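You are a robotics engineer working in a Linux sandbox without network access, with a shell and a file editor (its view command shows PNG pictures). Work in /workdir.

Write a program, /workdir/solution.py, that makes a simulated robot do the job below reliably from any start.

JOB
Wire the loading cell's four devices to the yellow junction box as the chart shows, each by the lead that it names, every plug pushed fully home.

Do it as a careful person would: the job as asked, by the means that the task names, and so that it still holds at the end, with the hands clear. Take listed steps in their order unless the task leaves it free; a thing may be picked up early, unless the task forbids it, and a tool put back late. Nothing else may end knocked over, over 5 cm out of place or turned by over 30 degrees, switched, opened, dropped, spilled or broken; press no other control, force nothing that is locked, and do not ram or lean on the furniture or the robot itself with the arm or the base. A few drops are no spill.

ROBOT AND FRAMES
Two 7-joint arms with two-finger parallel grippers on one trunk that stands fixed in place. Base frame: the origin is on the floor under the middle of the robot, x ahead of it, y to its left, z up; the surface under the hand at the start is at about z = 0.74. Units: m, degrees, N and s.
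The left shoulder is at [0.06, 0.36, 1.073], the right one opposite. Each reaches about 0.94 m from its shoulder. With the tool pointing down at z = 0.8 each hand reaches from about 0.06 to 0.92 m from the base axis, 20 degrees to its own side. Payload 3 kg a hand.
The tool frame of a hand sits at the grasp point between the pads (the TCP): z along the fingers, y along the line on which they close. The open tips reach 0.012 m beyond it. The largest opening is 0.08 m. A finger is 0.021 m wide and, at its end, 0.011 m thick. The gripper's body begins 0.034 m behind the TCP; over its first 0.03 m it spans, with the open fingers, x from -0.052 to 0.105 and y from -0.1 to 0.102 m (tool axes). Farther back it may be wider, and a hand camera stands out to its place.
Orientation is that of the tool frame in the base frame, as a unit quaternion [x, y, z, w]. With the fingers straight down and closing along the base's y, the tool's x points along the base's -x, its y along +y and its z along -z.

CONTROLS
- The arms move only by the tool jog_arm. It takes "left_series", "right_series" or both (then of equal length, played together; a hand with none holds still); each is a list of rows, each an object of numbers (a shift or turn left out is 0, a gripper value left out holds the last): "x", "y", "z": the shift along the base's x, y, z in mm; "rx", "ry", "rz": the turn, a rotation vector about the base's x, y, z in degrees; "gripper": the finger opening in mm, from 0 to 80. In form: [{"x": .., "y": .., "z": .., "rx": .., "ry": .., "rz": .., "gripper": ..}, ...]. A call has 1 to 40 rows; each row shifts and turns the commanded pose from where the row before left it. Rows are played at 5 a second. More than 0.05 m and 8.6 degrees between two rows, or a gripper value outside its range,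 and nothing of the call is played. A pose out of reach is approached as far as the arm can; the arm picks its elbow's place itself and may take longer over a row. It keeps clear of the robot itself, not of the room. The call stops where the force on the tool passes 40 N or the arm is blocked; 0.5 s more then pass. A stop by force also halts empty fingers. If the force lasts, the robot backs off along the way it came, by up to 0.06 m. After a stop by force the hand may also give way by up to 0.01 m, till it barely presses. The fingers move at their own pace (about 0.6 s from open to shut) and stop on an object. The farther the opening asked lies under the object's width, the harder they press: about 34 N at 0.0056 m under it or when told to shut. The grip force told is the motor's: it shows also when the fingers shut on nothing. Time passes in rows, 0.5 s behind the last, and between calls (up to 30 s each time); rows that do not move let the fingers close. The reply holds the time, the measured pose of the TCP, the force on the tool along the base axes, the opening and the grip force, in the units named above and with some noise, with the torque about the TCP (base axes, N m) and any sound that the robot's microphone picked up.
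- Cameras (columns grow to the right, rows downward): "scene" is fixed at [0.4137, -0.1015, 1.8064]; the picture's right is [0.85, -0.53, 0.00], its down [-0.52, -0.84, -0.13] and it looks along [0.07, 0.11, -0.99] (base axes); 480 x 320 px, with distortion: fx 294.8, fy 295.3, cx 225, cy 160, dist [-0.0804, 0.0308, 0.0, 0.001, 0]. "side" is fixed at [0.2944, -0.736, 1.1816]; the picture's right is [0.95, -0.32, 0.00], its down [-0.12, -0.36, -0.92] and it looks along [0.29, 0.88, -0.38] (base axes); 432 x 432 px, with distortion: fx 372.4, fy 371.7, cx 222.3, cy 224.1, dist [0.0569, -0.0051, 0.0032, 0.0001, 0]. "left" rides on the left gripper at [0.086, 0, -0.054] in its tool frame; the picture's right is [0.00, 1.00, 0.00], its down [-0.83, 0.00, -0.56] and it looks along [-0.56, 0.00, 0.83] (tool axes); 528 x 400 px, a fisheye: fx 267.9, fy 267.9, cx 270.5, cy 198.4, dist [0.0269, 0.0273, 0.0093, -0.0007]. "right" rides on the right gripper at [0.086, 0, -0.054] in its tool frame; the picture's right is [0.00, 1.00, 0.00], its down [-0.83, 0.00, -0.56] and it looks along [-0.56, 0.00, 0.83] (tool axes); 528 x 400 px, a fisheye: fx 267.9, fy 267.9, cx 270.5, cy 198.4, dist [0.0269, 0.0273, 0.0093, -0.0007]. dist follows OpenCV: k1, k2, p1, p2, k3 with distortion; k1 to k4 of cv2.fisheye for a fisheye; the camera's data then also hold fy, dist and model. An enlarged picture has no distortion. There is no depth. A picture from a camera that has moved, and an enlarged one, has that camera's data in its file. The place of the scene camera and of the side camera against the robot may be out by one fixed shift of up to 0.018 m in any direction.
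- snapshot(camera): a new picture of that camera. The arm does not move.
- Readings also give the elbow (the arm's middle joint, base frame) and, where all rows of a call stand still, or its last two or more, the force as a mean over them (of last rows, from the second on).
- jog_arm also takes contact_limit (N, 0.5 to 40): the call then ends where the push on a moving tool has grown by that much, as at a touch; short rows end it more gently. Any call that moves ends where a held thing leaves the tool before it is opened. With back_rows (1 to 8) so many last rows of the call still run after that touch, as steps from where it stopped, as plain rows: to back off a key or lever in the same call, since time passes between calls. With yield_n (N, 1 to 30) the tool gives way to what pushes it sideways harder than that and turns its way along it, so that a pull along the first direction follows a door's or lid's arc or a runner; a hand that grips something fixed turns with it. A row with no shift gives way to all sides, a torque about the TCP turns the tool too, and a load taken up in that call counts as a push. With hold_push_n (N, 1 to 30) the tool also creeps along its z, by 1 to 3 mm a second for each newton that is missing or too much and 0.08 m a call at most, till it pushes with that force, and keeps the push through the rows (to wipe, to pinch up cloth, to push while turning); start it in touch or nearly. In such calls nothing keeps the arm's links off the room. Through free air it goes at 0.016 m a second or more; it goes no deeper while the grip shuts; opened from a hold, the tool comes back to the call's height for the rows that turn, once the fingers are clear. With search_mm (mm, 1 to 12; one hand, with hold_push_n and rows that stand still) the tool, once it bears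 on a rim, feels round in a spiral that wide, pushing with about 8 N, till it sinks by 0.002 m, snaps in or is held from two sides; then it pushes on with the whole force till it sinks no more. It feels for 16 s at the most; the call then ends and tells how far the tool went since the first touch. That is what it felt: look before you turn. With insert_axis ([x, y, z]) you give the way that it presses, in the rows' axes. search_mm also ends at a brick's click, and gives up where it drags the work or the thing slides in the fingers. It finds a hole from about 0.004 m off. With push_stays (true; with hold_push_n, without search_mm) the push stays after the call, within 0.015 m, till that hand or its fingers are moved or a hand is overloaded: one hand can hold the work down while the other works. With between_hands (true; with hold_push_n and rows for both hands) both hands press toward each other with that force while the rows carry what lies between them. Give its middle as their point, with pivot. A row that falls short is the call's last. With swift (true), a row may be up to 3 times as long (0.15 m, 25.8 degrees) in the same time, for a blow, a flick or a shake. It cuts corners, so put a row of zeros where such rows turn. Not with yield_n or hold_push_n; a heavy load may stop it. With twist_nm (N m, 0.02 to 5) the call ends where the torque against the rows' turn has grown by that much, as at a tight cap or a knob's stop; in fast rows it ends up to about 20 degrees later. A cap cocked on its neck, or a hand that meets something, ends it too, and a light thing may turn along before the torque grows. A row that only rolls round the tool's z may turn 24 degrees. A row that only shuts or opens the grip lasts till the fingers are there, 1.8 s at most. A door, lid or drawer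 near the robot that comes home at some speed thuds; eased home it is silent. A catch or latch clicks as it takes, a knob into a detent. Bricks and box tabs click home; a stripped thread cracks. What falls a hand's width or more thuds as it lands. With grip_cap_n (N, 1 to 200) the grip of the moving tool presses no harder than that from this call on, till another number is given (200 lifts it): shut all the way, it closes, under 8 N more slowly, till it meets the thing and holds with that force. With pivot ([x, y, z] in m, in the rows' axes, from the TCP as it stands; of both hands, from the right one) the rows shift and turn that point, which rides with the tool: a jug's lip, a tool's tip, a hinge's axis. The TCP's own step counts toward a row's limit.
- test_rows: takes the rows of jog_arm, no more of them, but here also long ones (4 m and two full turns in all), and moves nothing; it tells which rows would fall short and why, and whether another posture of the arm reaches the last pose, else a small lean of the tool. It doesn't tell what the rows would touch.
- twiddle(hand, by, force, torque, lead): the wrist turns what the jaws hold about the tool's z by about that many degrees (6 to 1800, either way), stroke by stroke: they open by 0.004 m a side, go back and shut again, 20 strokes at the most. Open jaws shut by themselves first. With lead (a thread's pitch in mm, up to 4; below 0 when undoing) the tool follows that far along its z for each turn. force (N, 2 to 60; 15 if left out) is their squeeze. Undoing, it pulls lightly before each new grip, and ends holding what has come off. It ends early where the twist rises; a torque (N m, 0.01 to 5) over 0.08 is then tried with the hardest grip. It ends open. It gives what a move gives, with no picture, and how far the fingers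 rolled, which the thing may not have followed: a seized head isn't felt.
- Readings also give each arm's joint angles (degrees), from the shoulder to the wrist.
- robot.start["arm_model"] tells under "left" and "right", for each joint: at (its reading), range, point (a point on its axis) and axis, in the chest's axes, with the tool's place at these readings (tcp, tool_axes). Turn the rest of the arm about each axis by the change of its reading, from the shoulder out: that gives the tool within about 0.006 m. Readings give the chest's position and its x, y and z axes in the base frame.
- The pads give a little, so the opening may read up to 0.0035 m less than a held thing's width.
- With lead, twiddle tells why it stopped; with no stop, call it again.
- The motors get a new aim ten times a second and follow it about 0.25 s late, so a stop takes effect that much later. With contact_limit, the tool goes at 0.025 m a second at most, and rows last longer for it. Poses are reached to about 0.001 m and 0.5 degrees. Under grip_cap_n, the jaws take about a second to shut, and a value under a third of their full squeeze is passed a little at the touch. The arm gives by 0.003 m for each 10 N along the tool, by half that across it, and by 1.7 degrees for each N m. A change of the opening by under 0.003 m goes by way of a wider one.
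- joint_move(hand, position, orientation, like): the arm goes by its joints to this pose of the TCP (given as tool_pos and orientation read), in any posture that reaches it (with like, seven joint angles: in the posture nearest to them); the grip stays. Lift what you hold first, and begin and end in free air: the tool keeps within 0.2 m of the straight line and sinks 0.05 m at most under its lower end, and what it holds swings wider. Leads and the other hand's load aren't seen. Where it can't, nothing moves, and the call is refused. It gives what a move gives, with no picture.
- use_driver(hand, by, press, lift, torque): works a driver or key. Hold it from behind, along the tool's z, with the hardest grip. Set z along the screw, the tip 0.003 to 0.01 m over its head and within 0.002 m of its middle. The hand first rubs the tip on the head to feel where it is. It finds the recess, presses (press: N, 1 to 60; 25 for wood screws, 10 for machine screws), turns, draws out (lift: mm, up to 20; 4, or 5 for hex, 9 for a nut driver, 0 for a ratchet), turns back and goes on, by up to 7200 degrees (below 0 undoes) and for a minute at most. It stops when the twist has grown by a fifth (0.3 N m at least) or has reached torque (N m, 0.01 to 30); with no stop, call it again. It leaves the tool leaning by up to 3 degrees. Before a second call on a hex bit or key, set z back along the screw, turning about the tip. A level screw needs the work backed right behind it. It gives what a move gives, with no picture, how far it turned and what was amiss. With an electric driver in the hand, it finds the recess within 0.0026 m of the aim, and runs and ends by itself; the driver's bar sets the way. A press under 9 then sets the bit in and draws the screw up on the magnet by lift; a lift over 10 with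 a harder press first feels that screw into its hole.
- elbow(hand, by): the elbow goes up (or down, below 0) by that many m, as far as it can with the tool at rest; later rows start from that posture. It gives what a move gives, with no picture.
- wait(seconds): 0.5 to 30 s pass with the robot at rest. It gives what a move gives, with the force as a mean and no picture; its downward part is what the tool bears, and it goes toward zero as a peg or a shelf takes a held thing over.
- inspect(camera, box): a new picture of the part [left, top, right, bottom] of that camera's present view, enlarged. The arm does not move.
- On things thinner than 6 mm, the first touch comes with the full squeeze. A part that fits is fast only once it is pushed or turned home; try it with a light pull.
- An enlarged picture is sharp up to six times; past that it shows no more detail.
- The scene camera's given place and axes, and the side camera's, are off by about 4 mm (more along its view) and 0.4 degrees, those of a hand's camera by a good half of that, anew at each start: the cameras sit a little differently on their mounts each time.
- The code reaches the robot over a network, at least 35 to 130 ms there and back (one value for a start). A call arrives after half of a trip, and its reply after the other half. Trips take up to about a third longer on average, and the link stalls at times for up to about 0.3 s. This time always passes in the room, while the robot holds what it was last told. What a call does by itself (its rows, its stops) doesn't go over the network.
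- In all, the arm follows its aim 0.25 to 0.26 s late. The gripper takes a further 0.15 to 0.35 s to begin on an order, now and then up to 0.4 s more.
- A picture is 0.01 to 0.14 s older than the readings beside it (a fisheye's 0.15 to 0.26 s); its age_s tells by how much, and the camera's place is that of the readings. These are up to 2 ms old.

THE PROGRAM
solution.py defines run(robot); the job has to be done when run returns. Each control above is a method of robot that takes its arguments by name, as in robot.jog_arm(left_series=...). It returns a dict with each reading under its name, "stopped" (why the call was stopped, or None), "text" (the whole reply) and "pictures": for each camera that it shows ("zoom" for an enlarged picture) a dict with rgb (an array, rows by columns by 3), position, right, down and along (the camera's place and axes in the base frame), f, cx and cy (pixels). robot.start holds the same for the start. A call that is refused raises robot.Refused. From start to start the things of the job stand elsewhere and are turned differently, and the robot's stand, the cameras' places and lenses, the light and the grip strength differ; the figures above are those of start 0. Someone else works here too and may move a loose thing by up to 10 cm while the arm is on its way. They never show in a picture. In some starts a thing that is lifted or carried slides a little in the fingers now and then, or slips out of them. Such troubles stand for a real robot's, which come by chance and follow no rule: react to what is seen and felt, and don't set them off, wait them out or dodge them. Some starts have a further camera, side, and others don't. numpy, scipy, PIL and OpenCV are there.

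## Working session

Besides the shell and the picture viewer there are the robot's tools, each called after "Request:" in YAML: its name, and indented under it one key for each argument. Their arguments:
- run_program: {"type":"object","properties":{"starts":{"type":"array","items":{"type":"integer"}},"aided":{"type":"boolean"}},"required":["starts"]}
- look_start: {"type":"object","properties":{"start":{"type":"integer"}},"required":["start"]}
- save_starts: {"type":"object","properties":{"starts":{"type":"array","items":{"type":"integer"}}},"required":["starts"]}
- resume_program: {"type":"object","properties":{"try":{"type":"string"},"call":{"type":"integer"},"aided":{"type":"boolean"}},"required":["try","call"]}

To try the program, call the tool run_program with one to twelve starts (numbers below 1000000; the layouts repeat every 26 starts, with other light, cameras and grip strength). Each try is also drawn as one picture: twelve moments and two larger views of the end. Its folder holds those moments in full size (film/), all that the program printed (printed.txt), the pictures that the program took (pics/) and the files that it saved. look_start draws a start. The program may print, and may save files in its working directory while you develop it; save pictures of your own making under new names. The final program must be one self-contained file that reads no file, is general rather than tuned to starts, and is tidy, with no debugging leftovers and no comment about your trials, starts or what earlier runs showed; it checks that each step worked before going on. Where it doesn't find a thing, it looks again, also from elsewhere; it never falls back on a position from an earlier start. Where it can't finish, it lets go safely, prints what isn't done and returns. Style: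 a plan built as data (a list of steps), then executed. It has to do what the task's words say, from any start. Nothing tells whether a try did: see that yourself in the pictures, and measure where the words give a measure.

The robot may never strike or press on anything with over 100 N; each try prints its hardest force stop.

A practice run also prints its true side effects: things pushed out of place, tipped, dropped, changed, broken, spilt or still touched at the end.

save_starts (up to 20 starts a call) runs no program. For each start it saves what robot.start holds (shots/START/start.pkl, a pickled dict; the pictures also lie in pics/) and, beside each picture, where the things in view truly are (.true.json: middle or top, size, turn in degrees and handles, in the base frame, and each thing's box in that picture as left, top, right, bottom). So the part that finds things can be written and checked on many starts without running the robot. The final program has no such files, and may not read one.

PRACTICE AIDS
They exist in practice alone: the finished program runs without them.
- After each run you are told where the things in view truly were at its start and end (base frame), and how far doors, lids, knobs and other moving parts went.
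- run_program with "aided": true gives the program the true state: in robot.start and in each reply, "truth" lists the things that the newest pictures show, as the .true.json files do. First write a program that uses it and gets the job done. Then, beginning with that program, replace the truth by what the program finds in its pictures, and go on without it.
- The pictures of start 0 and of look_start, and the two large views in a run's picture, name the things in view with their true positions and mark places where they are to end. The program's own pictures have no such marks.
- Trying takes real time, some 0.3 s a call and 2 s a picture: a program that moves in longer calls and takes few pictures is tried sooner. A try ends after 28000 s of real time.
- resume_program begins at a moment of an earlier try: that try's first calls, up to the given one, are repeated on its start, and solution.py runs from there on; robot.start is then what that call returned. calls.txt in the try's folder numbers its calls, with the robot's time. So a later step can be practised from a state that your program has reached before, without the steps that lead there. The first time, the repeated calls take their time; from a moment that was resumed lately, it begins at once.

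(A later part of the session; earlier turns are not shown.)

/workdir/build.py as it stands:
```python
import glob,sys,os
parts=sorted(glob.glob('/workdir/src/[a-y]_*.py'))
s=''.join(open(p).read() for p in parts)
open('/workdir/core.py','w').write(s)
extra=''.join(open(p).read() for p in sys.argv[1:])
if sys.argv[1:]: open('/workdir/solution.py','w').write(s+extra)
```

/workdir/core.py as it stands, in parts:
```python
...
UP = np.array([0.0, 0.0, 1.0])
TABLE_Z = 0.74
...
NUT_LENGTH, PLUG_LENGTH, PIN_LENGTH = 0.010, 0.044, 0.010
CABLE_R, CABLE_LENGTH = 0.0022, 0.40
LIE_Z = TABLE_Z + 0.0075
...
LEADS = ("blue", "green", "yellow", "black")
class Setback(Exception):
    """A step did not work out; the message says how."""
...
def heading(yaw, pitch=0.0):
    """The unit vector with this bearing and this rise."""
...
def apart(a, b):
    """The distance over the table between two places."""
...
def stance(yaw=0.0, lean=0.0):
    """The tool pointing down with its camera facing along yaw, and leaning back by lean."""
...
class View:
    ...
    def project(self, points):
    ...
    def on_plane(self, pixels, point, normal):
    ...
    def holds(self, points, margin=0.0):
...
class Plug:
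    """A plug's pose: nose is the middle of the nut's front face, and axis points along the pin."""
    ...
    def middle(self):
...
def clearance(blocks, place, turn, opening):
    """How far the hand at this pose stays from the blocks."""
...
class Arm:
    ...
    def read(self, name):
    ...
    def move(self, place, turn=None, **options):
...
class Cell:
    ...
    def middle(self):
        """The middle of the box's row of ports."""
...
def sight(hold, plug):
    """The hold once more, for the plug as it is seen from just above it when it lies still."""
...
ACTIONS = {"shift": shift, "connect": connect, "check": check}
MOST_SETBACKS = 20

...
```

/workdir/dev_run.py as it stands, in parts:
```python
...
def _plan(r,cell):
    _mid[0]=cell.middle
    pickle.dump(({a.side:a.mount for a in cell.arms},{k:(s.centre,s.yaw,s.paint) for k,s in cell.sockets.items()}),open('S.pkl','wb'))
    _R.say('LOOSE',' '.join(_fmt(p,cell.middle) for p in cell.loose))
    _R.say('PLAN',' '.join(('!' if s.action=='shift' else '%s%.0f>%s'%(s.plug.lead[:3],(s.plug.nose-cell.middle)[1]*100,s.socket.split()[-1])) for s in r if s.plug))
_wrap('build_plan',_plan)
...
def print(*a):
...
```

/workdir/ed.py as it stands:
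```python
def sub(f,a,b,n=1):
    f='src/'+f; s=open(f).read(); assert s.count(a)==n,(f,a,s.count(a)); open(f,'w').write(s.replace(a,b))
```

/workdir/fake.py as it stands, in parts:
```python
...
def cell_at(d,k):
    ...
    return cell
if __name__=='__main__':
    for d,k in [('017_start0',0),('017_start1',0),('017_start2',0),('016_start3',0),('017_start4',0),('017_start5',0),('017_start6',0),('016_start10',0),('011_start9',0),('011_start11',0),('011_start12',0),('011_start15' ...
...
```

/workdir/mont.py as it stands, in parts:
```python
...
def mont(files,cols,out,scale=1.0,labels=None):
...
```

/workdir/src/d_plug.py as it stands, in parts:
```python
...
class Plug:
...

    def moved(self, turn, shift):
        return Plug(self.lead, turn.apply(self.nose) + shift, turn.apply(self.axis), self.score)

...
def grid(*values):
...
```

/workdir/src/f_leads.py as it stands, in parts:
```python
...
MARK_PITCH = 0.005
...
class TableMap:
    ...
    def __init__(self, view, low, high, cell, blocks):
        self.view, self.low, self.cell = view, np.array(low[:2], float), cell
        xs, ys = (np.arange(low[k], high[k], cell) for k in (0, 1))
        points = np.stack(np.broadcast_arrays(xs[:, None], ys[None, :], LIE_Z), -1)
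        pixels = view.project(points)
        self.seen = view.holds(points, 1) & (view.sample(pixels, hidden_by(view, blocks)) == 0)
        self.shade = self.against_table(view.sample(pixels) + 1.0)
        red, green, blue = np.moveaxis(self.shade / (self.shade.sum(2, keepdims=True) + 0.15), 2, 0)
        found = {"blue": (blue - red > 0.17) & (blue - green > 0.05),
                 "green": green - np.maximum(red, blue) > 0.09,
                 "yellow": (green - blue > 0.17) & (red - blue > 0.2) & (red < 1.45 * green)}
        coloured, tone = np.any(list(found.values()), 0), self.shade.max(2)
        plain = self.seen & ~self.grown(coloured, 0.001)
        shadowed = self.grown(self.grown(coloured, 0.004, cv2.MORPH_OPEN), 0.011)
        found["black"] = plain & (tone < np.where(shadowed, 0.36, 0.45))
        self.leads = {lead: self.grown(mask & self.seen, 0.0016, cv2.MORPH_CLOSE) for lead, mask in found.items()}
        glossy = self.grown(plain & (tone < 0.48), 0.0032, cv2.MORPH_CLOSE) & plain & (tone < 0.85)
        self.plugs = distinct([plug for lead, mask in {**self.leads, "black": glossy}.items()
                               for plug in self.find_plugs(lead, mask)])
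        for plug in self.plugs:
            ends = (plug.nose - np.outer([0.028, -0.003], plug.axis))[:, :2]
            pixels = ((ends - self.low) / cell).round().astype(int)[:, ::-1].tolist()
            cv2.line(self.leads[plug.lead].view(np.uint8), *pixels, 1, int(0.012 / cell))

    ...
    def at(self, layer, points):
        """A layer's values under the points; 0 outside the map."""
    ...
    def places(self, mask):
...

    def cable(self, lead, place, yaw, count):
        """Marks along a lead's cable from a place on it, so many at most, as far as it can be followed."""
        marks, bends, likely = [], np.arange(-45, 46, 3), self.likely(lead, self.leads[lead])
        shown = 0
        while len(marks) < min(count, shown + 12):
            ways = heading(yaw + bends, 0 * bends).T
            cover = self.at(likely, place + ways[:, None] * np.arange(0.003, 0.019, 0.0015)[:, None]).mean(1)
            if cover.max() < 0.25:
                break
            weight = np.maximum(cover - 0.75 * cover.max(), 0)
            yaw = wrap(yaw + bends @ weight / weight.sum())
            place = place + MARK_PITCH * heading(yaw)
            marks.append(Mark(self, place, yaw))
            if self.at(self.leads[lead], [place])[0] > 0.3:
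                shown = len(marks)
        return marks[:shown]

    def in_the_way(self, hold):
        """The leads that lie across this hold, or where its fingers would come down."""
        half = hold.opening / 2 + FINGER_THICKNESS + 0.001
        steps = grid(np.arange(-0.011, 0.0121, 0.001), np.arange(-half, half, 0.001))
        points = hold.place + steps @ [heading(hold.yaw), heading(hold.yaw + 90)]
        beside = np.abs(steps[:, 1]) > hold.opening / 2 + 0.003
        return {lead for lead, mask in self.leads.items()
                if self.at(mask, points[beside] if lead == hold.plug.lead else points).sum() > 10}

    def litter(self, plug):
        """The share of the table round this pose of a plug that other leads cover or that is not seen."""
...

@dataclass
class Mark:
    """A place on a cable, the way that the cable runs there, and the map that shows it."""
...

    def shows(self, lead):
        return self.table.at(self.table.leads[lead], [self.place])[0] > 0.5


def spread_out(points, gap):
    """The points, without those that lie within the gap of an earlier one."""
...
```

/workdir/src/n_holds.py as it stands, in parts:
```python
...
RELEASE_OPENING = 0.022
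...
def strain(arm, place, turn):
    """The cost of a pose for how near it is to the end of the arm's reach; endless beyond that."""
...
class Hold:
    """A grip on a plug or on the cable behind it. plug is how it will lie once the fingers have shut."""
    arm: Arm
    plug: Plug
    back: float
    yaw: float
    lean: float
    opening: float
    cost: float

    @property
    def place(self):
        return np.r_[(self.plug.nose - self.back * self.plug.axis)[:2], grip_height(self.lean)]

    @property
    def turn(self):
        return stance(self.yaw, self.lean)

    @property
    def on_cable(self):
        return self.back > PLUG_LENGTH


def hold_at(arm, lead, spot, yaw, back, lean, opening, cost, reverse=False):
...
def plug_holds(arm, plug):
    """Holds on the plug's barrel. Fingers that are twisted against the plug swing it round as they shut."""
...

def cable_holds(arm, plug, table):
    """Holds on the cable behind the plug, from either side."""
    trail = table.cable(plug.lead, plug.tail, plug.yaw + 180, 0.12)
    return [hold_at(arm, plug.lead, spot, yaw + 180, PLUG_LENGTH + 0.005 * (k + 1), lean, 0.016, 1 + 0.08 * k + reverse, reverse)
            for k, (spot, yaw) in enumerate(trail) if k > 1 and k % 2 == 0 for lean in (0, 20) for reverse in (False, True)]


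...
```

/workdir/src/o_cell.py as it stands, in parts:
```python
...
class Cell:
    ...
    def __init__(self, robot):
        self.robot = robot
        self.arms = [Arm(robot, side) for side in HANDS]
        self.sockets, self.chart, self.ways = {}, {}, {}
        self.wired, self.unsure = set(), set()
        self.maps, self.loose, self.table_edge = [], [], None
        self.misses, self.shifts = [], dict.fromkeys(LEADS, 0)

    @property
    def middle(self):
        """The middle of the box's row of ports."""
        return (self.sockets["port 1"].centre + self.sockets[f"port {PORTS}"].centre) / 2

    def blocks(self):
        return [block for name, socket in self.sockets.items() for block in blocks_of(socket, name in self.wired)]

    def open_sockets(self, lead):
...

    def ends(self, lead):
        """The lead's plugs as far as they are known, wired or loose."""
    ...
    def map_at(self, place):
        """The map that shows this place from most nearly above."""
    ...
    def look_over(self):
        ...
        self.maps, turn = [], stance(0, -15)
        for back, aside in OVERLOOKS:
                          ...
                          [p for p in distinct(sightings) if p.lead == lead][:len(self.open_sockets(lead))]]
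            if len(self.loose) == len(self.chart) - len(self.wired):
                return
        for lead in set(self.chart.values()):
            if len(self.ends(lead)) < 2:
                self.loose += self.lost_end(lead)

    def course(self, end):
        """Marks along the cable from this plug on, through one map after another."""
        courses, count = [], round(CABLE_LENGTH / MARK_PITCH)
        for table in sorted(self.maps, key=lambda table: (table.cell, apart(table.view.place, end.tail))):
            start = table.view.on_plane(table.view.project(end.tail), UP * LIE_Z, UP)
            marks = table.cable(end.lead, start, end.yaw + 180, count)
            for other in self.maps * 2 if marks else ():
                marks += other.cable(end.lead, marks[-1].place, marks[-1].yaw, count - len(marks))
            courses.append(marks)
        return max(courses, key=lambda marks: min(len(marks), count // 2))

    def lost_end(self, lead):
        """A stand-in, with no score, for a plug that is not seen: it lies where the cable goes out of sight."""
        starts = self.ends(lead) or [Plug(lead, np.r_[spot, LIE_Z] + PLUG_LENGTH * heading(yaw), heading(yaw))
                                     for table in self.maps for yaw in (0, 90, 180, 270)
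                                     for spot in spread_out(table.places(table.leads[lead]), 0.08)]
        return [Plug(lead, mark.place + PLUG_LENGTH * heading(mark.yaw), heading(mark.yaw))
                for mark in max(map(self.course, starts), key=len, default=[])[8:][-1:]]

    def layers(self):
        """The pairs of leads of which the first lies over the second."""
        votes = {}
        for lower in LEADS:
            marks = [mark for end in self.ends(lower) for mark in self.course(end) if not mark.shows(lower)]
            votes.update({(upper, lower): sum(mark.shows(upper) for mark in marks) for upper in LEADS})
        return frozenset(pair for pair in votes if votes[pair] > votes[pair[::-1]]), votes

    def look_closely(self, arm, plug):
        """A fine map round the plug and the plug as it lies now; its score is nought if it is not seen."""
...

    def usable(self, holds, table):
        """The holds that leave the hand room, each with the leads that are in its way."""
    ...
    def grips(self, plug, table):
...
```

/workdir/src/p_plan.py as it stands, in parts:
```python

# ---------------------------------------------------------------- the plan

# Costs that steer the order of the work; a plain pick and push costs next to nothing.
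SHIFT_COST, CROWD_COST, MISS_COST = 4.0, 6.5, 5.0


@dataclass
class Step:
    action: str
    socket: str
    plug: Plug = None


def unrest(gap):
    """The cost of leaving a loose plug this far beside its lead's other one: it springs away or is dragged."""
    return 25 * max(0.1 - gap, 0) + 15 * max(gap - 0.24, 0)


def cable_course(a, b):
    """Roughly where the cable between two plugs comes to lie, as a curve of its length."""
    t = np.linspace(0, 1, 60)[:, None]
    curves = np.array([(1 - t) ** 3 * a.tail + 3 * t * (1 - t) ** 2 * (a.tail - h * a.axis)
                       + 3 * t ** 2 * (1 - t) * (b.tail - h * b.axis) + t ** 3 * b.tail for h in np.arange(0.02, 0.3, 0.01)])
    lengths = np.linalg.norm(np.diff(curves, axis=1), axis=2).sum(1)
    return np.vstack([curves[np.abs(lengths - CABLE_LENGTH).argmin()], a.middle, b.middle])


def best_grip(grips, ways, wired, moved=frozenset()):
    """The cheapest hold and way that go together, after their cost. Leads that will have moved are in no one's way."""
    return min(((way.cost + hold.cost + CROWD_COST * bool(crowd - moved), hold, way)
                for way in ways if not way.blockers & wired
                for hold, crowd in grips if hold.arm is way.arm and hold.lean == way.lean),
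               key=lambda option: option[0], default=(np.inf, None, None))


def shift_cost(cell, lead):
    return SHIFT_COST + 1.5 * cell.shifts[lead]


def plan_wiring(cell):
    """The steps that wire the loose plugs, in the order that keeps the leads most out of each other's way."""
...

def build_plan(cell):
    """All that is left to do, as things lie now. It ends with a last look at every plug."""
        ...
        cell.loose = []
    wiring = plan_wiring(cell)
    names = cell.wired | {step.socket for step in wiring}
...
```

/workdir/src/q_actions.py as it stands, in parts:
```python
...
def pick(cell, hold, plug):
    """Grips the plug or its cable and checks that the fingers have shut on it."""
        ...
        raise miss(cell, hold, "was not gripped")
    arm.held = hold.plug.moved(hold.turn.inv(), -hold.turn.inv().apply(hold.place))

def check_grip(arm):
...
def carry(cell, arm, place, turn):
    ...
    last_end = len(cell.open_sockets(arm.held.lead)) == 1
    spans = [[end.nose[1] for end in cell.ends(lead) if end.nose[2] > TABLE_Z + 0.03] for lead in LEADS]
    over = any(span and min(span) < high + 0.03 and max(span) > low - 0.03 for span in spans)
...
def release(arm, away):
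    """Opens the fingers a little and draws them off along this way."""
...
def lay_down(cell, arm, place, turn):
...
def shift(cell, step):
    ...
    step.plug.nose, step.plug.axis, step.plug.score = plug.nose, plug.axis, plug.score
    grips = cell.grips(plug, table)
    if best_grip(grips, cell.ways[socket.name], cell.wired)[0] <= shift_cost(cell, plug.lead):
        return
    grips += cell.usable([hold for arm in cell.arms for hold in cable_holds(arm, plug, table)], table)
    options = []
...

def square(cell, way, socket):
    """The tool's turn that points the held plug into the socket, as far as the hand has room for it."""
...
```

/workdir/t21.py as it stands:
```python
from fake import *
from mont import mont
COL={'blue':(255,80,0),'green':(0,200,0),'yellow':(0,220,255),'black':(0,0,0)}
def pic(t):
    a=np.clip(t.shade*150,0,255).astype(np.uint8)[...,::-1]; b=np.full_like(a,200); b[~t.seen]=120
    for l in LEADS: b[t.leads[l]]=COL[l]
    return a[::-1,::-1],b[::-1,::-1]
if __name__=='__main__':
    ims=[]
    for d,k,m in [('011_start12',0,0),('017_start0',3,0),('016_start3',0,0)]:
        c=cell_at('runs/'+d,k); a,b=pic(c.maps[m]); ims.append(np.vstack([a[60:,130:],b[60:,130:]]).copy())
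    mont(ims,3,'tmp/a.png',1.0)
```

View /workdir/tmp/a.png

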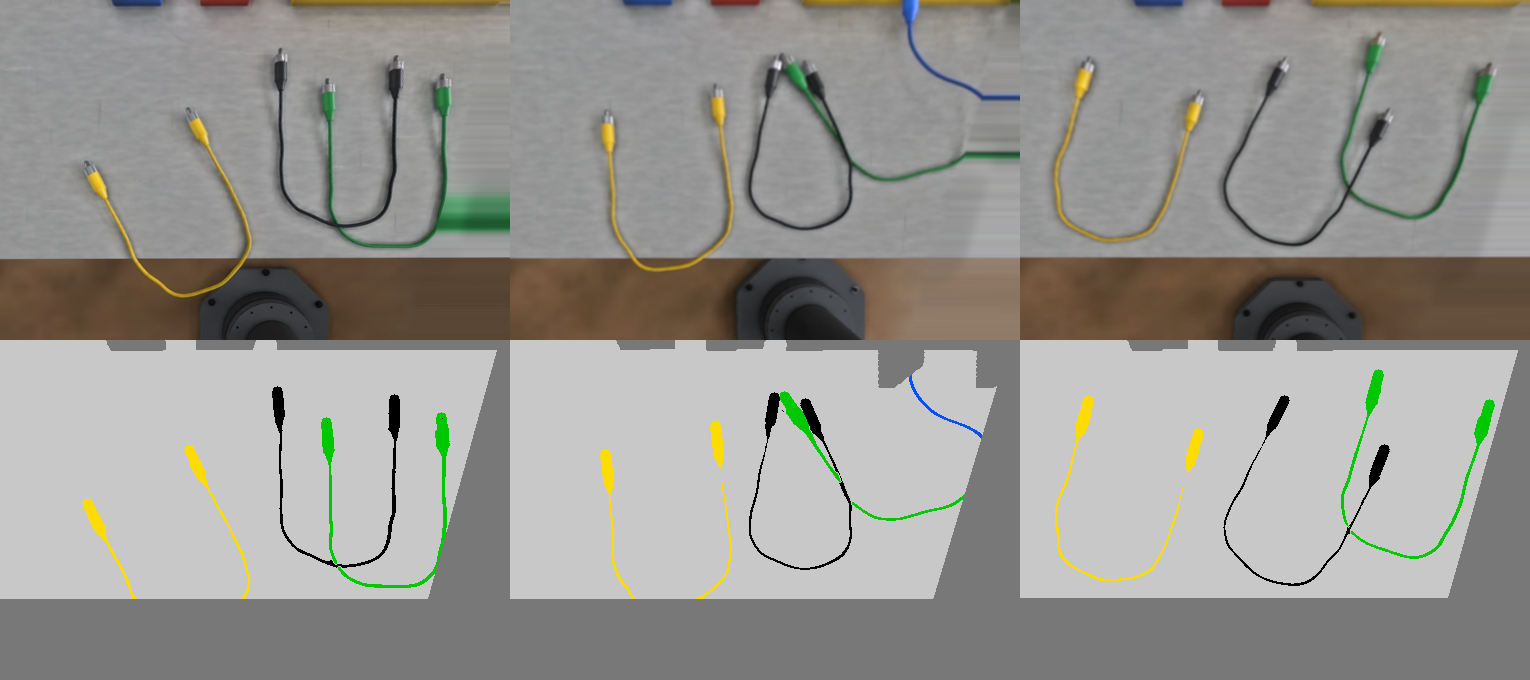

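```bash
cd /workdir && python3 - <<'E'
from ed import sub
sub('f_leads.py','(green - blue > 0.17) & (red - blue > 0.2)','(green - blue > 0.13) & (red - blue > 0.16)')
sub('f_leads.py','''    def shows(self, lead):
        return self.table.at(self.table.leads[lead], [self.place])[0] > 0.5
''','''
def lies_over(marks, others):
    """Above 0 if the first of two leads shows where their marks meet, below 0 if the second does."""
    def colour(mark, place):
        return np.array([mark.table.at(tone, [place])[0] for tone in np.moveaxis(mark.table.shade, 2, 0)])

    meetings = [colour(a, (a.place + b.place) / 2) for a in marks for b in others
                if a.table is b.table and apart(a.place, b.place) < 0.8 * MARK_PITCH]
    if not meetings:
        return 0.0
    first, second = (np.median([colour(mark, mark.place) for mark in lead], 0) for lead in (marks, others))
    return float(np.sum((meetings - (first + second) / 2) @ (first - second)))
''')
s=open('src/o_cell.py').read()
a=s.index('    def course'); b=s.index('    def look_closely')
s=s[:a]+'''    def course(self, end):
        """Marks along a lead from this plug's nose on, as each map shows it; one map carries on where another ends."""
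        courses, count = [], round((PLUG_LENGTH + CABLE_LENGTH) / MARK_PITCH)
        for table in self.maps:
            barrel = end.nose - np.outer(np.arange(0, PLUG_LENGTH + 0.002, MARK_PITCH), end.axis)
            marks = [Mark(table, place, end.yaw + 180)
                     for place in table.view.on_plane(table.view.project(barrel), UP * LIE_Z, UP)]
            for other in [table] + self.maps * 2 if table.view.holds(end.tail) else ():
                marks += other.cable(end.lead, marks[-1].place, marks[-1].yaw, count - len(marks))
            courses.append(marks)
        return courses

    def lost_end(self, lead):
        """A stand-in, with no score, for a plug that is not seen: it lies where the cable goes out of sight."""
        starts = self.ends(lead) or [Plug(lead, np.r_[spot, LIE_Z] + PLUG_LENGTH * heading(yaw), heading(yaw))
                                     for table in self.maps for yaw in (0, 90, 180, 270)
                                     for spot in spread_out(table.places(table.leads[lead]), 0.08)]
        marks = max((marks for start in starts for marks in self.course(start)), key=len, default=[])
        return [Plug(lead, mark.place + PLUG_LENGTH * heading(mark.yaw), heading(mark.yaw)) for mark in marks[18:][-1:]]

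    def layers(self):
        """The pairs of leads of which the first lies over the second."""
        marks = {lead: [mark for end in self.ends(lead) for marks in self.course(end) for mark in marks
                        if mark.table.at(mark.table.seen, [mark.place])[0]] for lead in LEADS}
        return {(a, b): lies_over(marks[a], marks[b]) for a, b in itertools.permutations(LEADS, 2)}

'''+s[b:]
open('src/o_cell.py','w').write(s)
E
python3 build.py
cat > t20.py <<'E'
from fake import *
for d,k in [('017_start0',0),('017_start1',0),('017_start2',0),('016_start3',0),('017_start4',0),('017_start5',0),('017_start6',0),('016_start10',0),('011_start9',0),('011_start11',0),('011_start12',0),('011_start15',0),('011_start16',0),('011_start17',0),('017_start0',3),('017_start2',4),('017_start2',6),('017_start5',3),('017_start5',5)]:
    c=cell_at('runs/'+d,k); t=time.time()
    A=c.layers()
    print(d,k,len(c.loose),'%.2f'%min(p.score for p in c.loose),' '.join('%s/%s %.2f'%(a[:3],b[:3],v) for (a,b),v in A.items() if v>0),'%.1fs'%(time.time()-t),[max(map(len,c.course(e))) for l in LEADS for e in c.ends(l)])
E
python3 t20.py
```

```text
017_start0 0 8 0.63 bla/gre 1.69 0.4s [44, 30, 89, 89, 37, 46, 89, 89]
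017_start1 0 8 0.73 blu/gre 1.22 0.3s [28, 33, 89, 89, 89, 89, 51, 38]
017_start2 0 8 0.64 yel/bla 10.43 0.5s [89, 89, 89, 89, 89, 89, 89, 89]
016_start3 0 8 0.59 bla/gre 3.00 1.0s [89, 89, 89, 89, 89, 89, 89, 89]
017_start4 0 8 0.77 blu/gre 1.04 0.5s [27, 30, 89, 89, 89, 89, 89, 89]
017_start5 0 8 0.80 bla/gre 1.30 0.4s [48, 29, 89, 89, 40, 31, 34, 36]
017_start6 0 8 0.69 gre/blu 3.71 0.6s [89, 89, 89, 89, 89, 89, 89, 89]
016_start10 0 8 0.72  0.4s [89, 89, 89, 89, 30, 41, 89, 89]
011_start9 0 8 0.74  0.3s [26, 33, 89, 89, 45, 41, 89, 89]
011_start11 0 8 0.78  0.3s [89, 89, 56, 42, 29, 42, 89, 89]
011_start12 0 8 0.73 bla/gre 2.27 0.5s [89, 89, 89, 89, 41, 26, 89, 89]
011_start15 0 8 0.77 blu/gre 1.56 0.3s [31, 32, 89, 89, 89, 89, 89, 89]
011_start16 0 8 0.74 blu/gre 1.69 0.4s [33, 35, 89, 89, 31, 32, 89, 89]
011_start17 0 8 0.65 blu/gre 0.33 yel/bla 2.68 0.2s [50, 35, 42, 56, 22, 34, 89, 89]
017_start0 3 5 0.52 gre/blu 1.36 bla/gre 4.00 0.3s [89, 88, 89, 89, 38, 46, 89, 89]
017_start2 4 4 0.81 bla/yel 1.03 0.3s [89, 89, 89, 89, 88, 89, 89, 89]
017_start2 6 2 0.67 blu/gre 0.78 bla/yel 0.89 0.3s [89, 88, 89, 89, 89, 89, 89, 89]
017_start5 3 5 0.58 bla/gre 2.99 0.3s [89, 89, 89, 89, 40, 31, 89, 89]
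017_start5 5 4 0.86 gre/blu 1.52 gre/bla 17.87 0.3s [89, 89, 89, 89, 40, 32, 89, 89]
```

```bash
cd /workdir && cat > t22.py <<'E'
from t21 import *
ims=[]
for d,k,m,x,y in [('017_start0',3,1,-0.15,-0.12),('017_start5',5,1,-0.16,-0.16),('011_start17',0,1,-0.2,-0.2),('011_start9',0,1,-0.18,-0.2)]:
    c=cell_at('runs/'+d,k); t=c.maps[m]; a=np.clip(t.shade*170,0,255).astype(np.uint8)[...,::-1]
    i,j=((c.middle[:2]+[x,y]-t.low)/t.cell).astype(int)
    ims.append(cv2.resize(a[i-60:i+60,j-60:j+60][::-1,::-1],None,fx=3,fy=3,interpolation=cv2.INTER_CUBIC))
mont(ims,4,'tmp/a.png',1.0)
E
python3 t22.py
```

```text
(no output)
```

View /workdir/tmp/a.png

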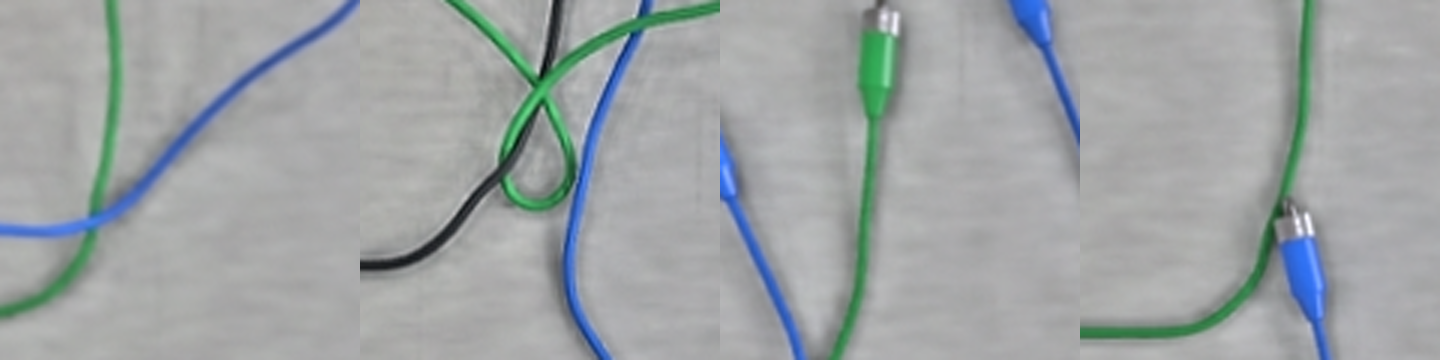

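```bash
cd /workdir && python3 - <<'E'
from ed import sub
sub('o_cell.py','''            for other in [table] + self.maps * 2 if table.view.holds(end.tail) else ():
                marks += other.cable(end.lead, marks[-1].place, marks[-1].yaw, count - len(marks))
            courses.append(marks)
''','''            if table.view.holds(end.tail):
                marks += table.cable(end.lead, marks[-1], count - len(marks))
                for other in self.maps:
                    if other.shows(end.lead, marks[-1].place):
                        marks += other.cable(end.lead, marks[-1], count - len(marks))
                courses.append(marks)
''')
sub('f_leads.py','''    def cable(self, lead, place, yaw, count):
        """Marks along a lead's cable from a place on it, so many at most, as far as it can be followed."""
        marks, bends, likely = [], np.arange(-45, 46, 3), self.likely(lead, self.leads[lead])
        shown = 0
''','''    def shows(self, lead, place):
        return self.at(self.leads[lead], [place])[0] > 0.25

    def cable(self, lead, start, count):
        """Further marks along a lead's cable, so many at most, as far as it can be followed."""
        bends, likely = np.arange(-45, 46, 3), self.likely(lead, self.leads[lead])
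        marks, shown, place, yaw = [], 0, start.place, start.yaw
''')
sub('f_leads.py','if self.at(self.leads[lead], [place])[0] > 0.3:','if self.shows(lead, place):')
E
python3 build.py; python3 t20.py | cut -c1-110
```

```text
017_start0 0 8 0.63 bla/gre 1.47 0.3s [44, 30, 89, 89, 37, 46, 89, 89]
017_start1 0 8 0.73 blu/gre 0.78 0.2s [28, 33, 89, 89, 89, 89, 51, 38]
017_start2 0 8 0.64 yel/bla 6.26 0.3s [89, 89, 89, 89, 89, 89, 89, 89]
016_start3 0 8 0.59 bla/gre 1.27 0.4s [89, 89, 89, 89, 89, 89, 89, 89]
017_start4 0 8 0.77 blu/gre 0.69 0.3s [27, 30, 89, 89, 89, 89, 89, 89]
017_start5 0 8 0.80 bla/gre 1.01 0.3s [48, 29, 89, 89, 40, 32, 34, 36]
017_start6 0 8 0.69 gre/blu 3.71 0.5s [89, 89, 89, 89, 89, 89, 89, 89]
016_start10 0 8 0.72  0.2s [89, 89, 89, 89, 30, 41, 89, 89]
011_start9 0 8 0.74  0.2s [26, 33, 89, 89, 45, 41, 89, 89]
011_start11 0 8 0.78  0.1s [89, 89, 56, 41, 29, 42, 89, 89]
011_start12 0 8 0.73 bla/gre 1.84 0.5s [89, 89, 89, 89, 41, 26, 89, 89]
011_start15 0 8 0.77 blu/gre 1.00 0.4s [31, 32, 89, 89, 89, 89, 89, 89]
011_start16 0 8 0.74 blu/gre 1.32 0.3s [33, 35, 89, 89, 31, 32, 89, 89]
011_start17 0 8 0.65 blu/gre 0.33 yel/bla 1.91 0.2s [50, 35, 42, 54, 22, 34, 89, 89]
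017_start0 3 5 0.52 blu/gre 0.98 bla/gre 2.52 0.3s [87, 89, 79, 61, 38, 46, 89, 89]
017_start2 4 4 0.81 bla/yel 1.03 0.3s [89, 89, 89, 89, 88, 89, 89, 89]
017_start2 6 2 0.67 blu/gre 0.78 bla/yel 0.89 0.3s [88, 89, 89, 89, 89, 89, 89, 89]
017_start5 3 5 0.58 bla/gre 2.73 0.3s [89, 89, 89, 89, 40, 31, 89, 89]
017_start5 5 4 0.86 gre/blu 1.52 gre/bla 17.87 0.4s [89, 89, 89, 89, 40, 32, 89, 89]
```

```bash
cd /workdir && python3 - <<'E'
from ed import sub
sub('o_cell.py','''        return {(a, b): lies_over(marks[a], marks[b]) for a, b in itertools.permutations(LEADS, 2)}''',
'''        return frozenset((a, b) for a, b in itertools.permutations(LEADS, 2) if lies_over(marks[a], marks[b]) > 0)''')
sub('o_cell.py','''    def course(self, end):''','''    def courses(self, end, *further_maps):''')
sub('o_cell.py','''        for table in self.maps:
            barrel''','''        for table in (*further_maps, *self.maps):
            barrel''')
sub('o_cell.py','self.course(','self.courses(',2)
sub('o_cell.py','''    def layers(self):''','''    def find_layers(self):''')
sub('o_cell.py','''        self.maps, self.loose, self.table_edge = [], [], None''','''        self.maps, self.loose, self.layers, self.table_edge = [], [], frozenset(), None''')
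sub('o_cell.py','''            if len(self.loose) == len(self.chart) - len(self.wired):
                return
        for lead in set(self.chart.values()):
            if len(self.ends(lead)) < 2:
                self.loose += self.lost_end(lead)
''','''            if len(self.loose) == len(self.chart) - len(self.wired):
                break
        for lead in set(self.chart.values()):
            if len(self.ends(lead)) < 2:
                self.loose += self.lost_end(lead)
        self.layers = self.find_layers()
''')
s=open('src/o_cell.py').read()
a=s.index('    def usable')
s=s[:a]+'''    def partner(self, plug):
        """The other plug of the lead that this loose one belongs to, if it is known."""
        ends = sorted(self.ends(plug.lead), key=lambda end: apart(end.nose, plug.nose) + end.raised)
        return ends[1] if len(ends) > 1 else None

    def usable(self, holds, table):
        """The holds that leave the hand room, with what the map shows to be in their way."""
        blocks = self.blocks()
        holds = [hold for hold in holds
                 if hold.cost < np.inf and clearance(blocks, hold.place, hold.turn, hold.opening) > 0.003]
        for hold in holds:
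            hold.cost += MISS_COST * sum(apart(hold.place, place) < 0.008 for place in self.misses)
            hold.crowd = table.in_the_way(hold)
        return holds

    def plug_grips(self, plug, table):
        return self.usable([hold for arm in self.arms for hold in plug_holds(arm, plug)], table)

    def cable_grips(self, plug, table):
        """Holds on the cable behind the plug, which is followed from the plug and from the lead's other end."""
        partner, whole = self.partner(plug), CABLE_LENGTH + 2 * PLUG_LENGTH
        spots = [(mark, mark.yaw + 180, k * MARK_PITCH, 0.0)
                 for marks in self.courses(plug, table) for k, mark in enumerate(marks)]
        spots += [(mark, mark.yaw, whole - k * MARK_PITCH, 2.0)
                  for marks in (self.courses(partner) if partner else ()) for k, mark in enumerate(marks)]
        return [hold for mark, yaw, back, doubt in spots[::2]
                if PLUG_LENGTH + 0.014 < back < 0.45 * whole and mark.table.shows(plug.lead, mark.place)
                for hold in self.usable(cable_holds(self.arms, plug.lead, mark.place, yaw, back,
                                                    doubt + 0.5 * (mark.table is not table)), mark.table)]

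    def drawn_back(self, hold):
        """Where the hand gets to when it draws a cable back along itself, as far as there is room."""
        blocks, place = self.blocks(), hold.place
        for _ in range(int(min(hold.back, 0.09) / 0.01) if hold.on_cable else 0):
            further = place - 0.01 * hold.plug.axis
            if (further[0] > self.table_edge + 0.02 and strain(hold.arm, further, hold.turn) < np.inf
                    and clearance(blocks, further, hold.turn, RELEASE_OPENING) > 0.003):
                place = further
        return place

    def free_spot(self, arm, plug, socket, held, turn, farthest=np.inf):
        """The cost of the best place to lay a plug that is bound for the socket, and the hand's place for it.

        The hand is not to go beyond x = farthest if it can be helped.
        """
        partner = self.partner(plug)
        anchor = partner.nose if partner else socket.centre
        ways = [way for way in self.ways[socket.name] if not way.blockers & self.wired]
        above = [end for lead in LEADS if (lead, plug.lead) in self.layers for end in self.ends(lead)]
        spots = [(np.inf, None)]
        for x, y in grid(self.middle[0] - np.arange(0.07, 0.23, 0.03), anchor[1] + np.arange(-0.27, 0.28, 0.02)):
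            laid = Plug(plug.lead, np.array([x, y, LIE_Z]), turn.apply(held.axis))
            place = laid.nose - turn.apply(held.nose)
            onward = min((way.cost + strain(way.arm, laid.tail + 0.008 * UP, stance(0, way.lean)) for way in ways),
                         default=np.inf)
            swapped = (y - anchor[1]) * (plug.nose[1] - anchor[1]) < 0
            cost = (strain(arm, place, turn) + onward + unrest(abs(y - anchor[1])) + 2 * swapped
                    + len(between(plug.nose, laid.nose, above)) + 20 * max(place[0] - farthest, 0)
                    + 30 * max(apart(laid.nose, anchor) - 0.28, 0)
                    + 3 * apart(laid.nose, plug.nose) + 2 * (apart(laid.nose, plug.nose) < 0.025))
            if cost < min(spot[0] for spot in spots) and place[0] > self.table_edge + 0.01:
                spots.append((cost + 40 * self.map_at(laid.middle).litter(laid), place))
        return min(spots, key=lambda spot: spot[0])
'''
open('src/o_cell.py','w').write(s)

s=open('src/n_holds.py').read()
a=s.index('def cable_holds'); b=s.index('@dataclass\nclass Way')
s=s[:a]+'''def cable_holds(arms, lead, spot, yaw, back, doubt):
    """Holds on a cable at a spot that lies so far behind its plug's nose, from either side."""
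    return [hold_at(arm, lead, spot, yaw, back, lean, 0.016, 0.3 + 16 * back + doubt + reverse, reverse)
            for arm in arms for lean in (0, 20) for reverse in (False, True)]


'''+s[b:]
s=s.replace('''    opening: float
    cost: float

''','''    opening: float
    cost: float
    crowd: dict = None

    def crowding(self, moved=frozenset()):
        """The cost of the leads that are in the way, unless they will have moved."""
        areas = [area for lead, area in self.crowd.items() if lead not in moved]
        return CROWD_COST * bool(areas) + 0.02 * sum(areas)

''')
open('src/n_holds.py','w').write(s)
sub('f_leads.py','''        """The leads that lie across this hold, or where its fingers would come down."""''','''        """The leads that lie across this hold or where its fingers would come down, each with its area in mm2."""''')
sub('f_leads.py','''        return {lead for lead, mask in self.leads.items()
                if self.at(mask, points[beside] if lead == hold.plug.lead else points).sum() > 10}''',
'''        areas = {lead: self.at(mask, points[beside] if lead == hold.plug.lead else points).sum()
                 for lead, mask in self.leads.items()}
        return {lead: area for lead, area in areas.items() if area > 10}''')
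sub('d_plug.py','''    def moved(self, turn, shift):
        return Plug(''','''    @property
    def raised(self):
        """Whether it is up at the height of the sockets."""
        return self.nose[2] > TABLE_Z + 0.03

    def moved(self, turn, shift):
        return Plug(''')
sub('q_actions.py','if end.nose[2] > TABLE_Z + 0.03]','if end.raised]')
sub('q_actions.py','cell.grips(','cell.plug_grips(',3)
s=open('src/q_actions.py').read()
a=s.index("    grips += cell.usable"); b=s.index('def square')
s=s[:a]+'''    grips += cell.cable_grips(plug, table)
    options = []
    for arm in cell.arms:
        for hold in sorted((hold for hold in grips if hold.arm is arm), key=lambda h: h.cost + h.crowding())[:1]:
            drawn, turn = cell.drawn_back(hold), stance(np.clip(hold.yaw - hold.plug.yaw, -85, 85), hold.lean)
            cost, place = cell.free_spot(arm, plug, socket, hold.held, turn, drawn[0] if hold.on_cable else np.inf)
            if hold.on_cable and (hold.back > 0.11 or cost > 8):
                cost, place, turn = 8, drawn, hold.turn
            options.append((hold.cost + hold.crowding() + cost, hold, drawn, place, turn))
    cell.shifts[plug.lead] += 1
    cost, hold, drawn, place, turn = min(options, key=lambda option: option[0], default=(np.inf,) * 5)
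    if cost == np.inf:
        raise Setback(f"the {plug.lead} lead offers no hold")
    pick(cell, hold, plug)
    if hold.on_cable:
        hold.arm.move(drawn + 0.004 * UP, step=0.006)
        check_grip(hold.arm)
    if place is drawn:
        release(hold.arm, UP)
        laid = plug.moved(Rotation.identity(), -apart(drawn, hold.place) * plug.axis)
    else:
        lay_down(cell, hold.arm, place, turn)
        laid = hold.held.moved(turn, place)
    step.plug.nose, step.plug.axis = laid.nose, laid.axis


'''+s[b:]
s=s.replace('''    arm.held = hold.plug.moved(hold.turn.inv(), -hold.turn.inv().apply(hold.place))''','''    arm.held = hold.held''')
open('src/q_actions.py','w').write(s)
sub('n_holds.py','''    @property
    def on_cable(self):''','''    @property
    def held(self):
        """The plug in the tool's frame."""
        return self.plug.moved(self.turn.inv(), -self.turn.inv().apply(self.place))

    @property
    def on_cable(self):''')

s=open('src/p_plan.py').read()
b=s.index('def build_plan')
s='''

# ---------------------------------------------------------------- the plan

# Costs that steer the order of the work; a plain pick and push costs next to nothing.
SHIFT_COST, CROWD_COST, MISS_COST, TWIST_COST, TANGLE_COST = 4.0, 6.5, 5.0, 5.0, 6.0


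@dataclass
class Step:
    action: str
    socket: str
    plug: Plug = None


def between(a, b, plugs):
    """The plugs that lie between two places, along the row of sockets."""
    return [plug for plug in plugs if (plug.nose[1] - a[1]) * (plug.nose[1] - b[1]) < 0]


def unrest(gap):
    """The cost of leaving a loose plug this far beside its lead's other one: it springs away or is dragged."""
    return 25 * max(0.1 - gap, 0) + 4 * max(gap - 0.24, 0)


def trailing(other, plug, socket):
    """Roughly where a lead's other plug comes to lie when this one is taken to the socket."""
    side = 1 if other.nose[1] > plug.nose[1] else -1
    gap = np.clip(side * (other.nose[1] - socket.centre[1]), 0.12, 0.35)
    swing = max(gap - 0.13, 0) / 0.24
    return Plug(plug.lead, np.array([other.nose[0] - 0.04 * swing, socket.centre[1] + side * gap, LIE_Z]),
                heading(75 * side * swing))


def cable_course(a, b):
    """Roughly where the cable between two plugs comes to lie, as a curve of its length."""
    t, pull = np.linspace(0, 1, 60)[:, None], np.arange(0.02, 0.3, 0.01)[:, None, None]
    curves = ((1 - t) ** 3 * a.tail + 3 * t * (1 - t) ** 2 * (a.tail - pull * a.axis)
              + 3 * t ** 2 * (1 - t) * (b.tail - pull * b.axis) + t ** 3 * b.tail)
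    lengths = np.linalg.norm(np.diff(curves, axis=1), axis=2).sum(1)
    return np.vstack([curves[np.abs(lengths - CABLE_LENGTH).argmin()], a.middle, b.middle])


def best_grip(holds, ways, wired, moved=frozenset()):
    """The cheapest hold and way that go together, after their cost."""
    return min(((way.cost + hold.cost + hold.crowding(moved), hold, way)
                for way in ways if not way.blockers & wired
                for hold in holds if hold.arm is way.arm and hold.lean == way.lean),
               key=lambda option: option[0], default=(np.inf, None, None))


def shift_cost(cell, lead):
    return SHIFT_COST + 1.5 * cell.shifts[lead]


class Planner:
    """Finds the order of work that keeps the leads most out of each other's way.

    A stage of the work is the set of loose plugs that have been placed, each with the name of its socket,
    and the layers: the pairs of leads of which the first lies over the second.
    """

    def __init__(self, cell):
        self.cell = cell
        self.holds = {plug: cell.plug_grips(plug, cell.map_at(plug.middle)) for plug in cell.loose}
        self.spans = {lead: sorted(cell.sockets[name].centre[1] for name in cell.chart if cell.chart[name] == lead)
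                      for lead in set(cell.chart.values())}

    @functools.cache
    def poses(self, lead, placed):
        """Where each of a lead's plugs is once these of them are placed."""
        poses = {end: end for end in self.cell.ends(lead)}
        for plug, name in placed:
            poses.update({end: trailing(end, plug, self.cell.sockets[name]) for end in poses if not poses[end].raised})
            poses[plug] = Plug(lead, self.cell.sockets[name].centre, self.cell.sockets[name].axis)
        return poses

    @functools.cache
    def cover(self, pose, lead, placed):
        """How likely the lead is to lie across a plug in this pose."""
        ends = self.poses(lead, placed).values()
        distance = np.linalg.norm((cable_course(*ends) - pose.middle)[:, :2], axis=1).min() if len(ends) == 2 else 1
        return np.exp(-(distance / 0.035) ** 2)

    @functools.cache
    def handling(self, plug, name, wired, moved):
        return best_grip(self.holds[plug], self.cell.ways[name], wired, moved)[0]

    @functools.cache
    def own_trouble(self, plug, name, placed):
        """The cost of what the move does to the lead itself: swapping its ends twists it into a loop."""
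        poses, centre = self.poses(plug.lead, placed), self.cell.sockets[name].centre
        cost = apart(poses[plug].nose, centre)
        for other in (pose for end, pose in poses.items() if end is not plug and not pose.raised):
            lie = other.nose[1] - poses[plug].nose[1]
            swapped = lie * (np.mean(self.spans[plug.lead]) - centre[1]) < 0
            cost += TWIST_COST * swapped * min(abs(lie) / 0.1, 1) + unrest(np.sign(lie) * (other.nose[1] - centre[1]))
        return cost

    @functools.cache
    def passing(self, plug, name, placed, lead, its_placed, under):
        """The cost of what the move does to another lead, and whether it leaves the plug's lead on top of that.

        A lead that crosses under another winds round it if it is carried over one of that lead's ends.
        """
        poses, others = self.poses(plug.lead, placed), self.poses(lead, its_placed).values()
        passed = between(poses[plug].nose, self.cell.sockets[name].centre, others)
        cost = sum(0.2 if end.raised else 0.4 for end in passed)
        cost += under * (bool(passed) + sum(0.5 for end in others if not end.raised))
        if under and passed and len(poses) == 2 and len(between(*(end.nose for end in poses.values()), others)) == 1:
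            spans = self.spans[lead], self.spans[plug.lead]
            return cost + TANGLE_COST + 30 * max(max(map(min, spans)) - min(map(max, spans)), 0), False
        return cost, bool(passed)

    @functools.cache
    def best(self, placed, layers):
        """The cost and the steps of the best way on from a stage."""
        cell, options = self.cell, []
        own = {lead: frozenset(pair for pair in placed if pair[0].lead == lead) for lead in self.spans}
        wired, moved = frozenset(cell.wired | {name for _, name in placed}), frozenset(p.lead for p, _ in placed)
        loose = [plug for plug in cell.loose if plug not in dict(placed)]
        for plug in loose:
            others = [lead for lead in self.spans if lead != plug.lead]
            pose = self.poses(plug.lead, own[plug.lead])[plug]
            covered = sum(self.cover(pose, lead, own[lead]) for lead in others if own[lead] or own[plug.lead])
            waiting = sum(1 for other in loose if other.lead != plug.lead and own[other.lead])
            for name in (name for name in cell.open_sockets(plug.lead) if name not in wired):
                direct, shifted, after = self.handling(plug, name, wired, moved), shift_cost(cell, plug.lead), layers
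                cost = min(direct + 3.5 * covered, shifted) + self.own_trouble(plug, name, own[plug.lead]) + 0.2 * waiting
                for lead in others:
                    trouble, on_top = self.passing(plug, name, own[plug.lead], lead, own[lead], (lead, plug.lead) in layers)
                    cost += trouble
                    after = after - {(lead, plug.lead)} | {(plug.lead, lead)} if on_top else after
                steps = [Step("shift", name, plug)] * bool(direct > shifted) + [Step("connect", name, plug), Step("check", name)]
                later_cost, later_steps = self.best(placed | {(plug, name)}, after)
                options.append((cost + later_cost, steps + later_steps))
        return min(options, key=lambda option: option[0], default=(0.0, []))


'''+s[b:].replace('wiring = plan_wiring(cell)','wiring = Planner(cell).best(frozenset(), cell.layers)[1]')
open('src/p_plan.py','w').write(s)
E
python3 build.py
cat > t23.py <<'E'
from fake import *
def show(c):
    t=time.time(); P=Planner(c); cost,r=P.best(frozenset(),c.layers)
    return '%.1f %.1fs '%(cost,time.time()-t)+' '.join(('!' if s.action=='shift' else '%s%.0f>%s'%('BGYK'[LEADS.index(s.plug.lead)],(s.plug.nose-c.middle)[1]*100,s.socket.split()[-1][:3])) for s in r if s.plug)
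if __name__=='__main__':
  for d,k in [('017_start0',0),('017_start1',0),('017_start2',0),('016_start3',0),('017_start4',0),('017_start5',0),('017_start6',0),('016_start10',0),('011_start9',0),('011_start11',0),('011_start12',0),('011_start15',0),('011_start16',0),('011_start17',0)]:
    c=cell_at('runs/'+d,k)
    print(d[9:],['BGYK'[LEADS.index(a)]+'BGYK'[LEADS.index(b)] for a,b in c.layers],show(c))
E
python3 t23.py
```

```text
0 ['KG'] 15.2 1.1s K4>2 B-38>val G-5>bea G9>6 B-25>3 Y24>4 K17>sen Y38>swi
1 ['BG'] 13.2 1.4s K3>2 Y24>4 K15>sen Y37>swi B-14>3 G-18>bea G-4>6 B-28>val
2 ['YK'] 16.0 1.2s B-32>val G-14>bea G-2>6 K4>2 B-21>3 Y16>4 Y31>swi K19>sen
3 ['KG'] 23.6 0.9s B-23>3 G-9>bea B-37>val K4>2 G5>6 Y27>4 Y41>swi K17>sen
4 ['BG'] 10.6 1.3s K4>2 Y22>4 Y34>swi K17>sen B-21>3 G-7>6 G-21>bea B-34>val
5 ['KG'] 21.2 0.8s Y25>swi K7>sen K-8>2 B-27>3 G-9>bea B-39>val G5>6 Y11>4
6 ['GB'] 12.1 1.8s Y24>4 Y38>swi K18>sen K4>2 G-17>bea G-5>6 B-26>val B-12>3
10 [] 13.9 0.9s K5>2 B-23>3 B-37>val G-17>bea G-3>6 Y24>4 K18>sen Y37>swi
9 [] 9.9 1.2s G-8>6 G-22>bea K4>2 Y22>4 K18>sen Y37>swi B-35>val B-22>3
11 [] 13.5 1.0s G-1>6 K4>2 Y22>4 K18>sen Y35>swi B-30>3 B-43>val G-15>bea
12 ['KG'] 16.1 1.4s K0>2 B-39>val G-6>bea G9>6 B-25>3 Y26>4 K15>sen Y39>swi
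15 ['BG'] 12.0 1.3s G-6>6 G-20>bea K4>2 Y25>4 K18>sen Y39>swi B-34>val B-20>3
16 ['BG'] 15.3 1.7s Y20>4 K16>sen Y34>swi K2>2 B-16>3 B-30>val G-5>6 G-19>bea
17 ['YK', 'BG'] 11.2 1.6s Y14>4 Y28>swi K16>sen K1>2 B-25>val B-11>3 G-5>6 G-19>bea
```

```bash
cd /workdir && sed -i 's/^MOST_SETBACKS = 20/MOST_SETBACKS = 12/' src/q_actions.py && python3 - <<'E'
from ed import sub
s=open('/workdir/dev_run.py').read()
s=s.replace("""for p in cell.loose))
""","""for p in cell.loose),'LAYERS',[a[:3]+'/'+b[:3] for a,b in cell.layers])
""")
open('/workdir/dev_run.py','w').write(s)
E
python3 build.py && python3 build.py dev_rec.py dev_run.py && python3 -m pyflakes core.py 2>&1 | head
```

```text
python3.13: No module named pyflakes
```

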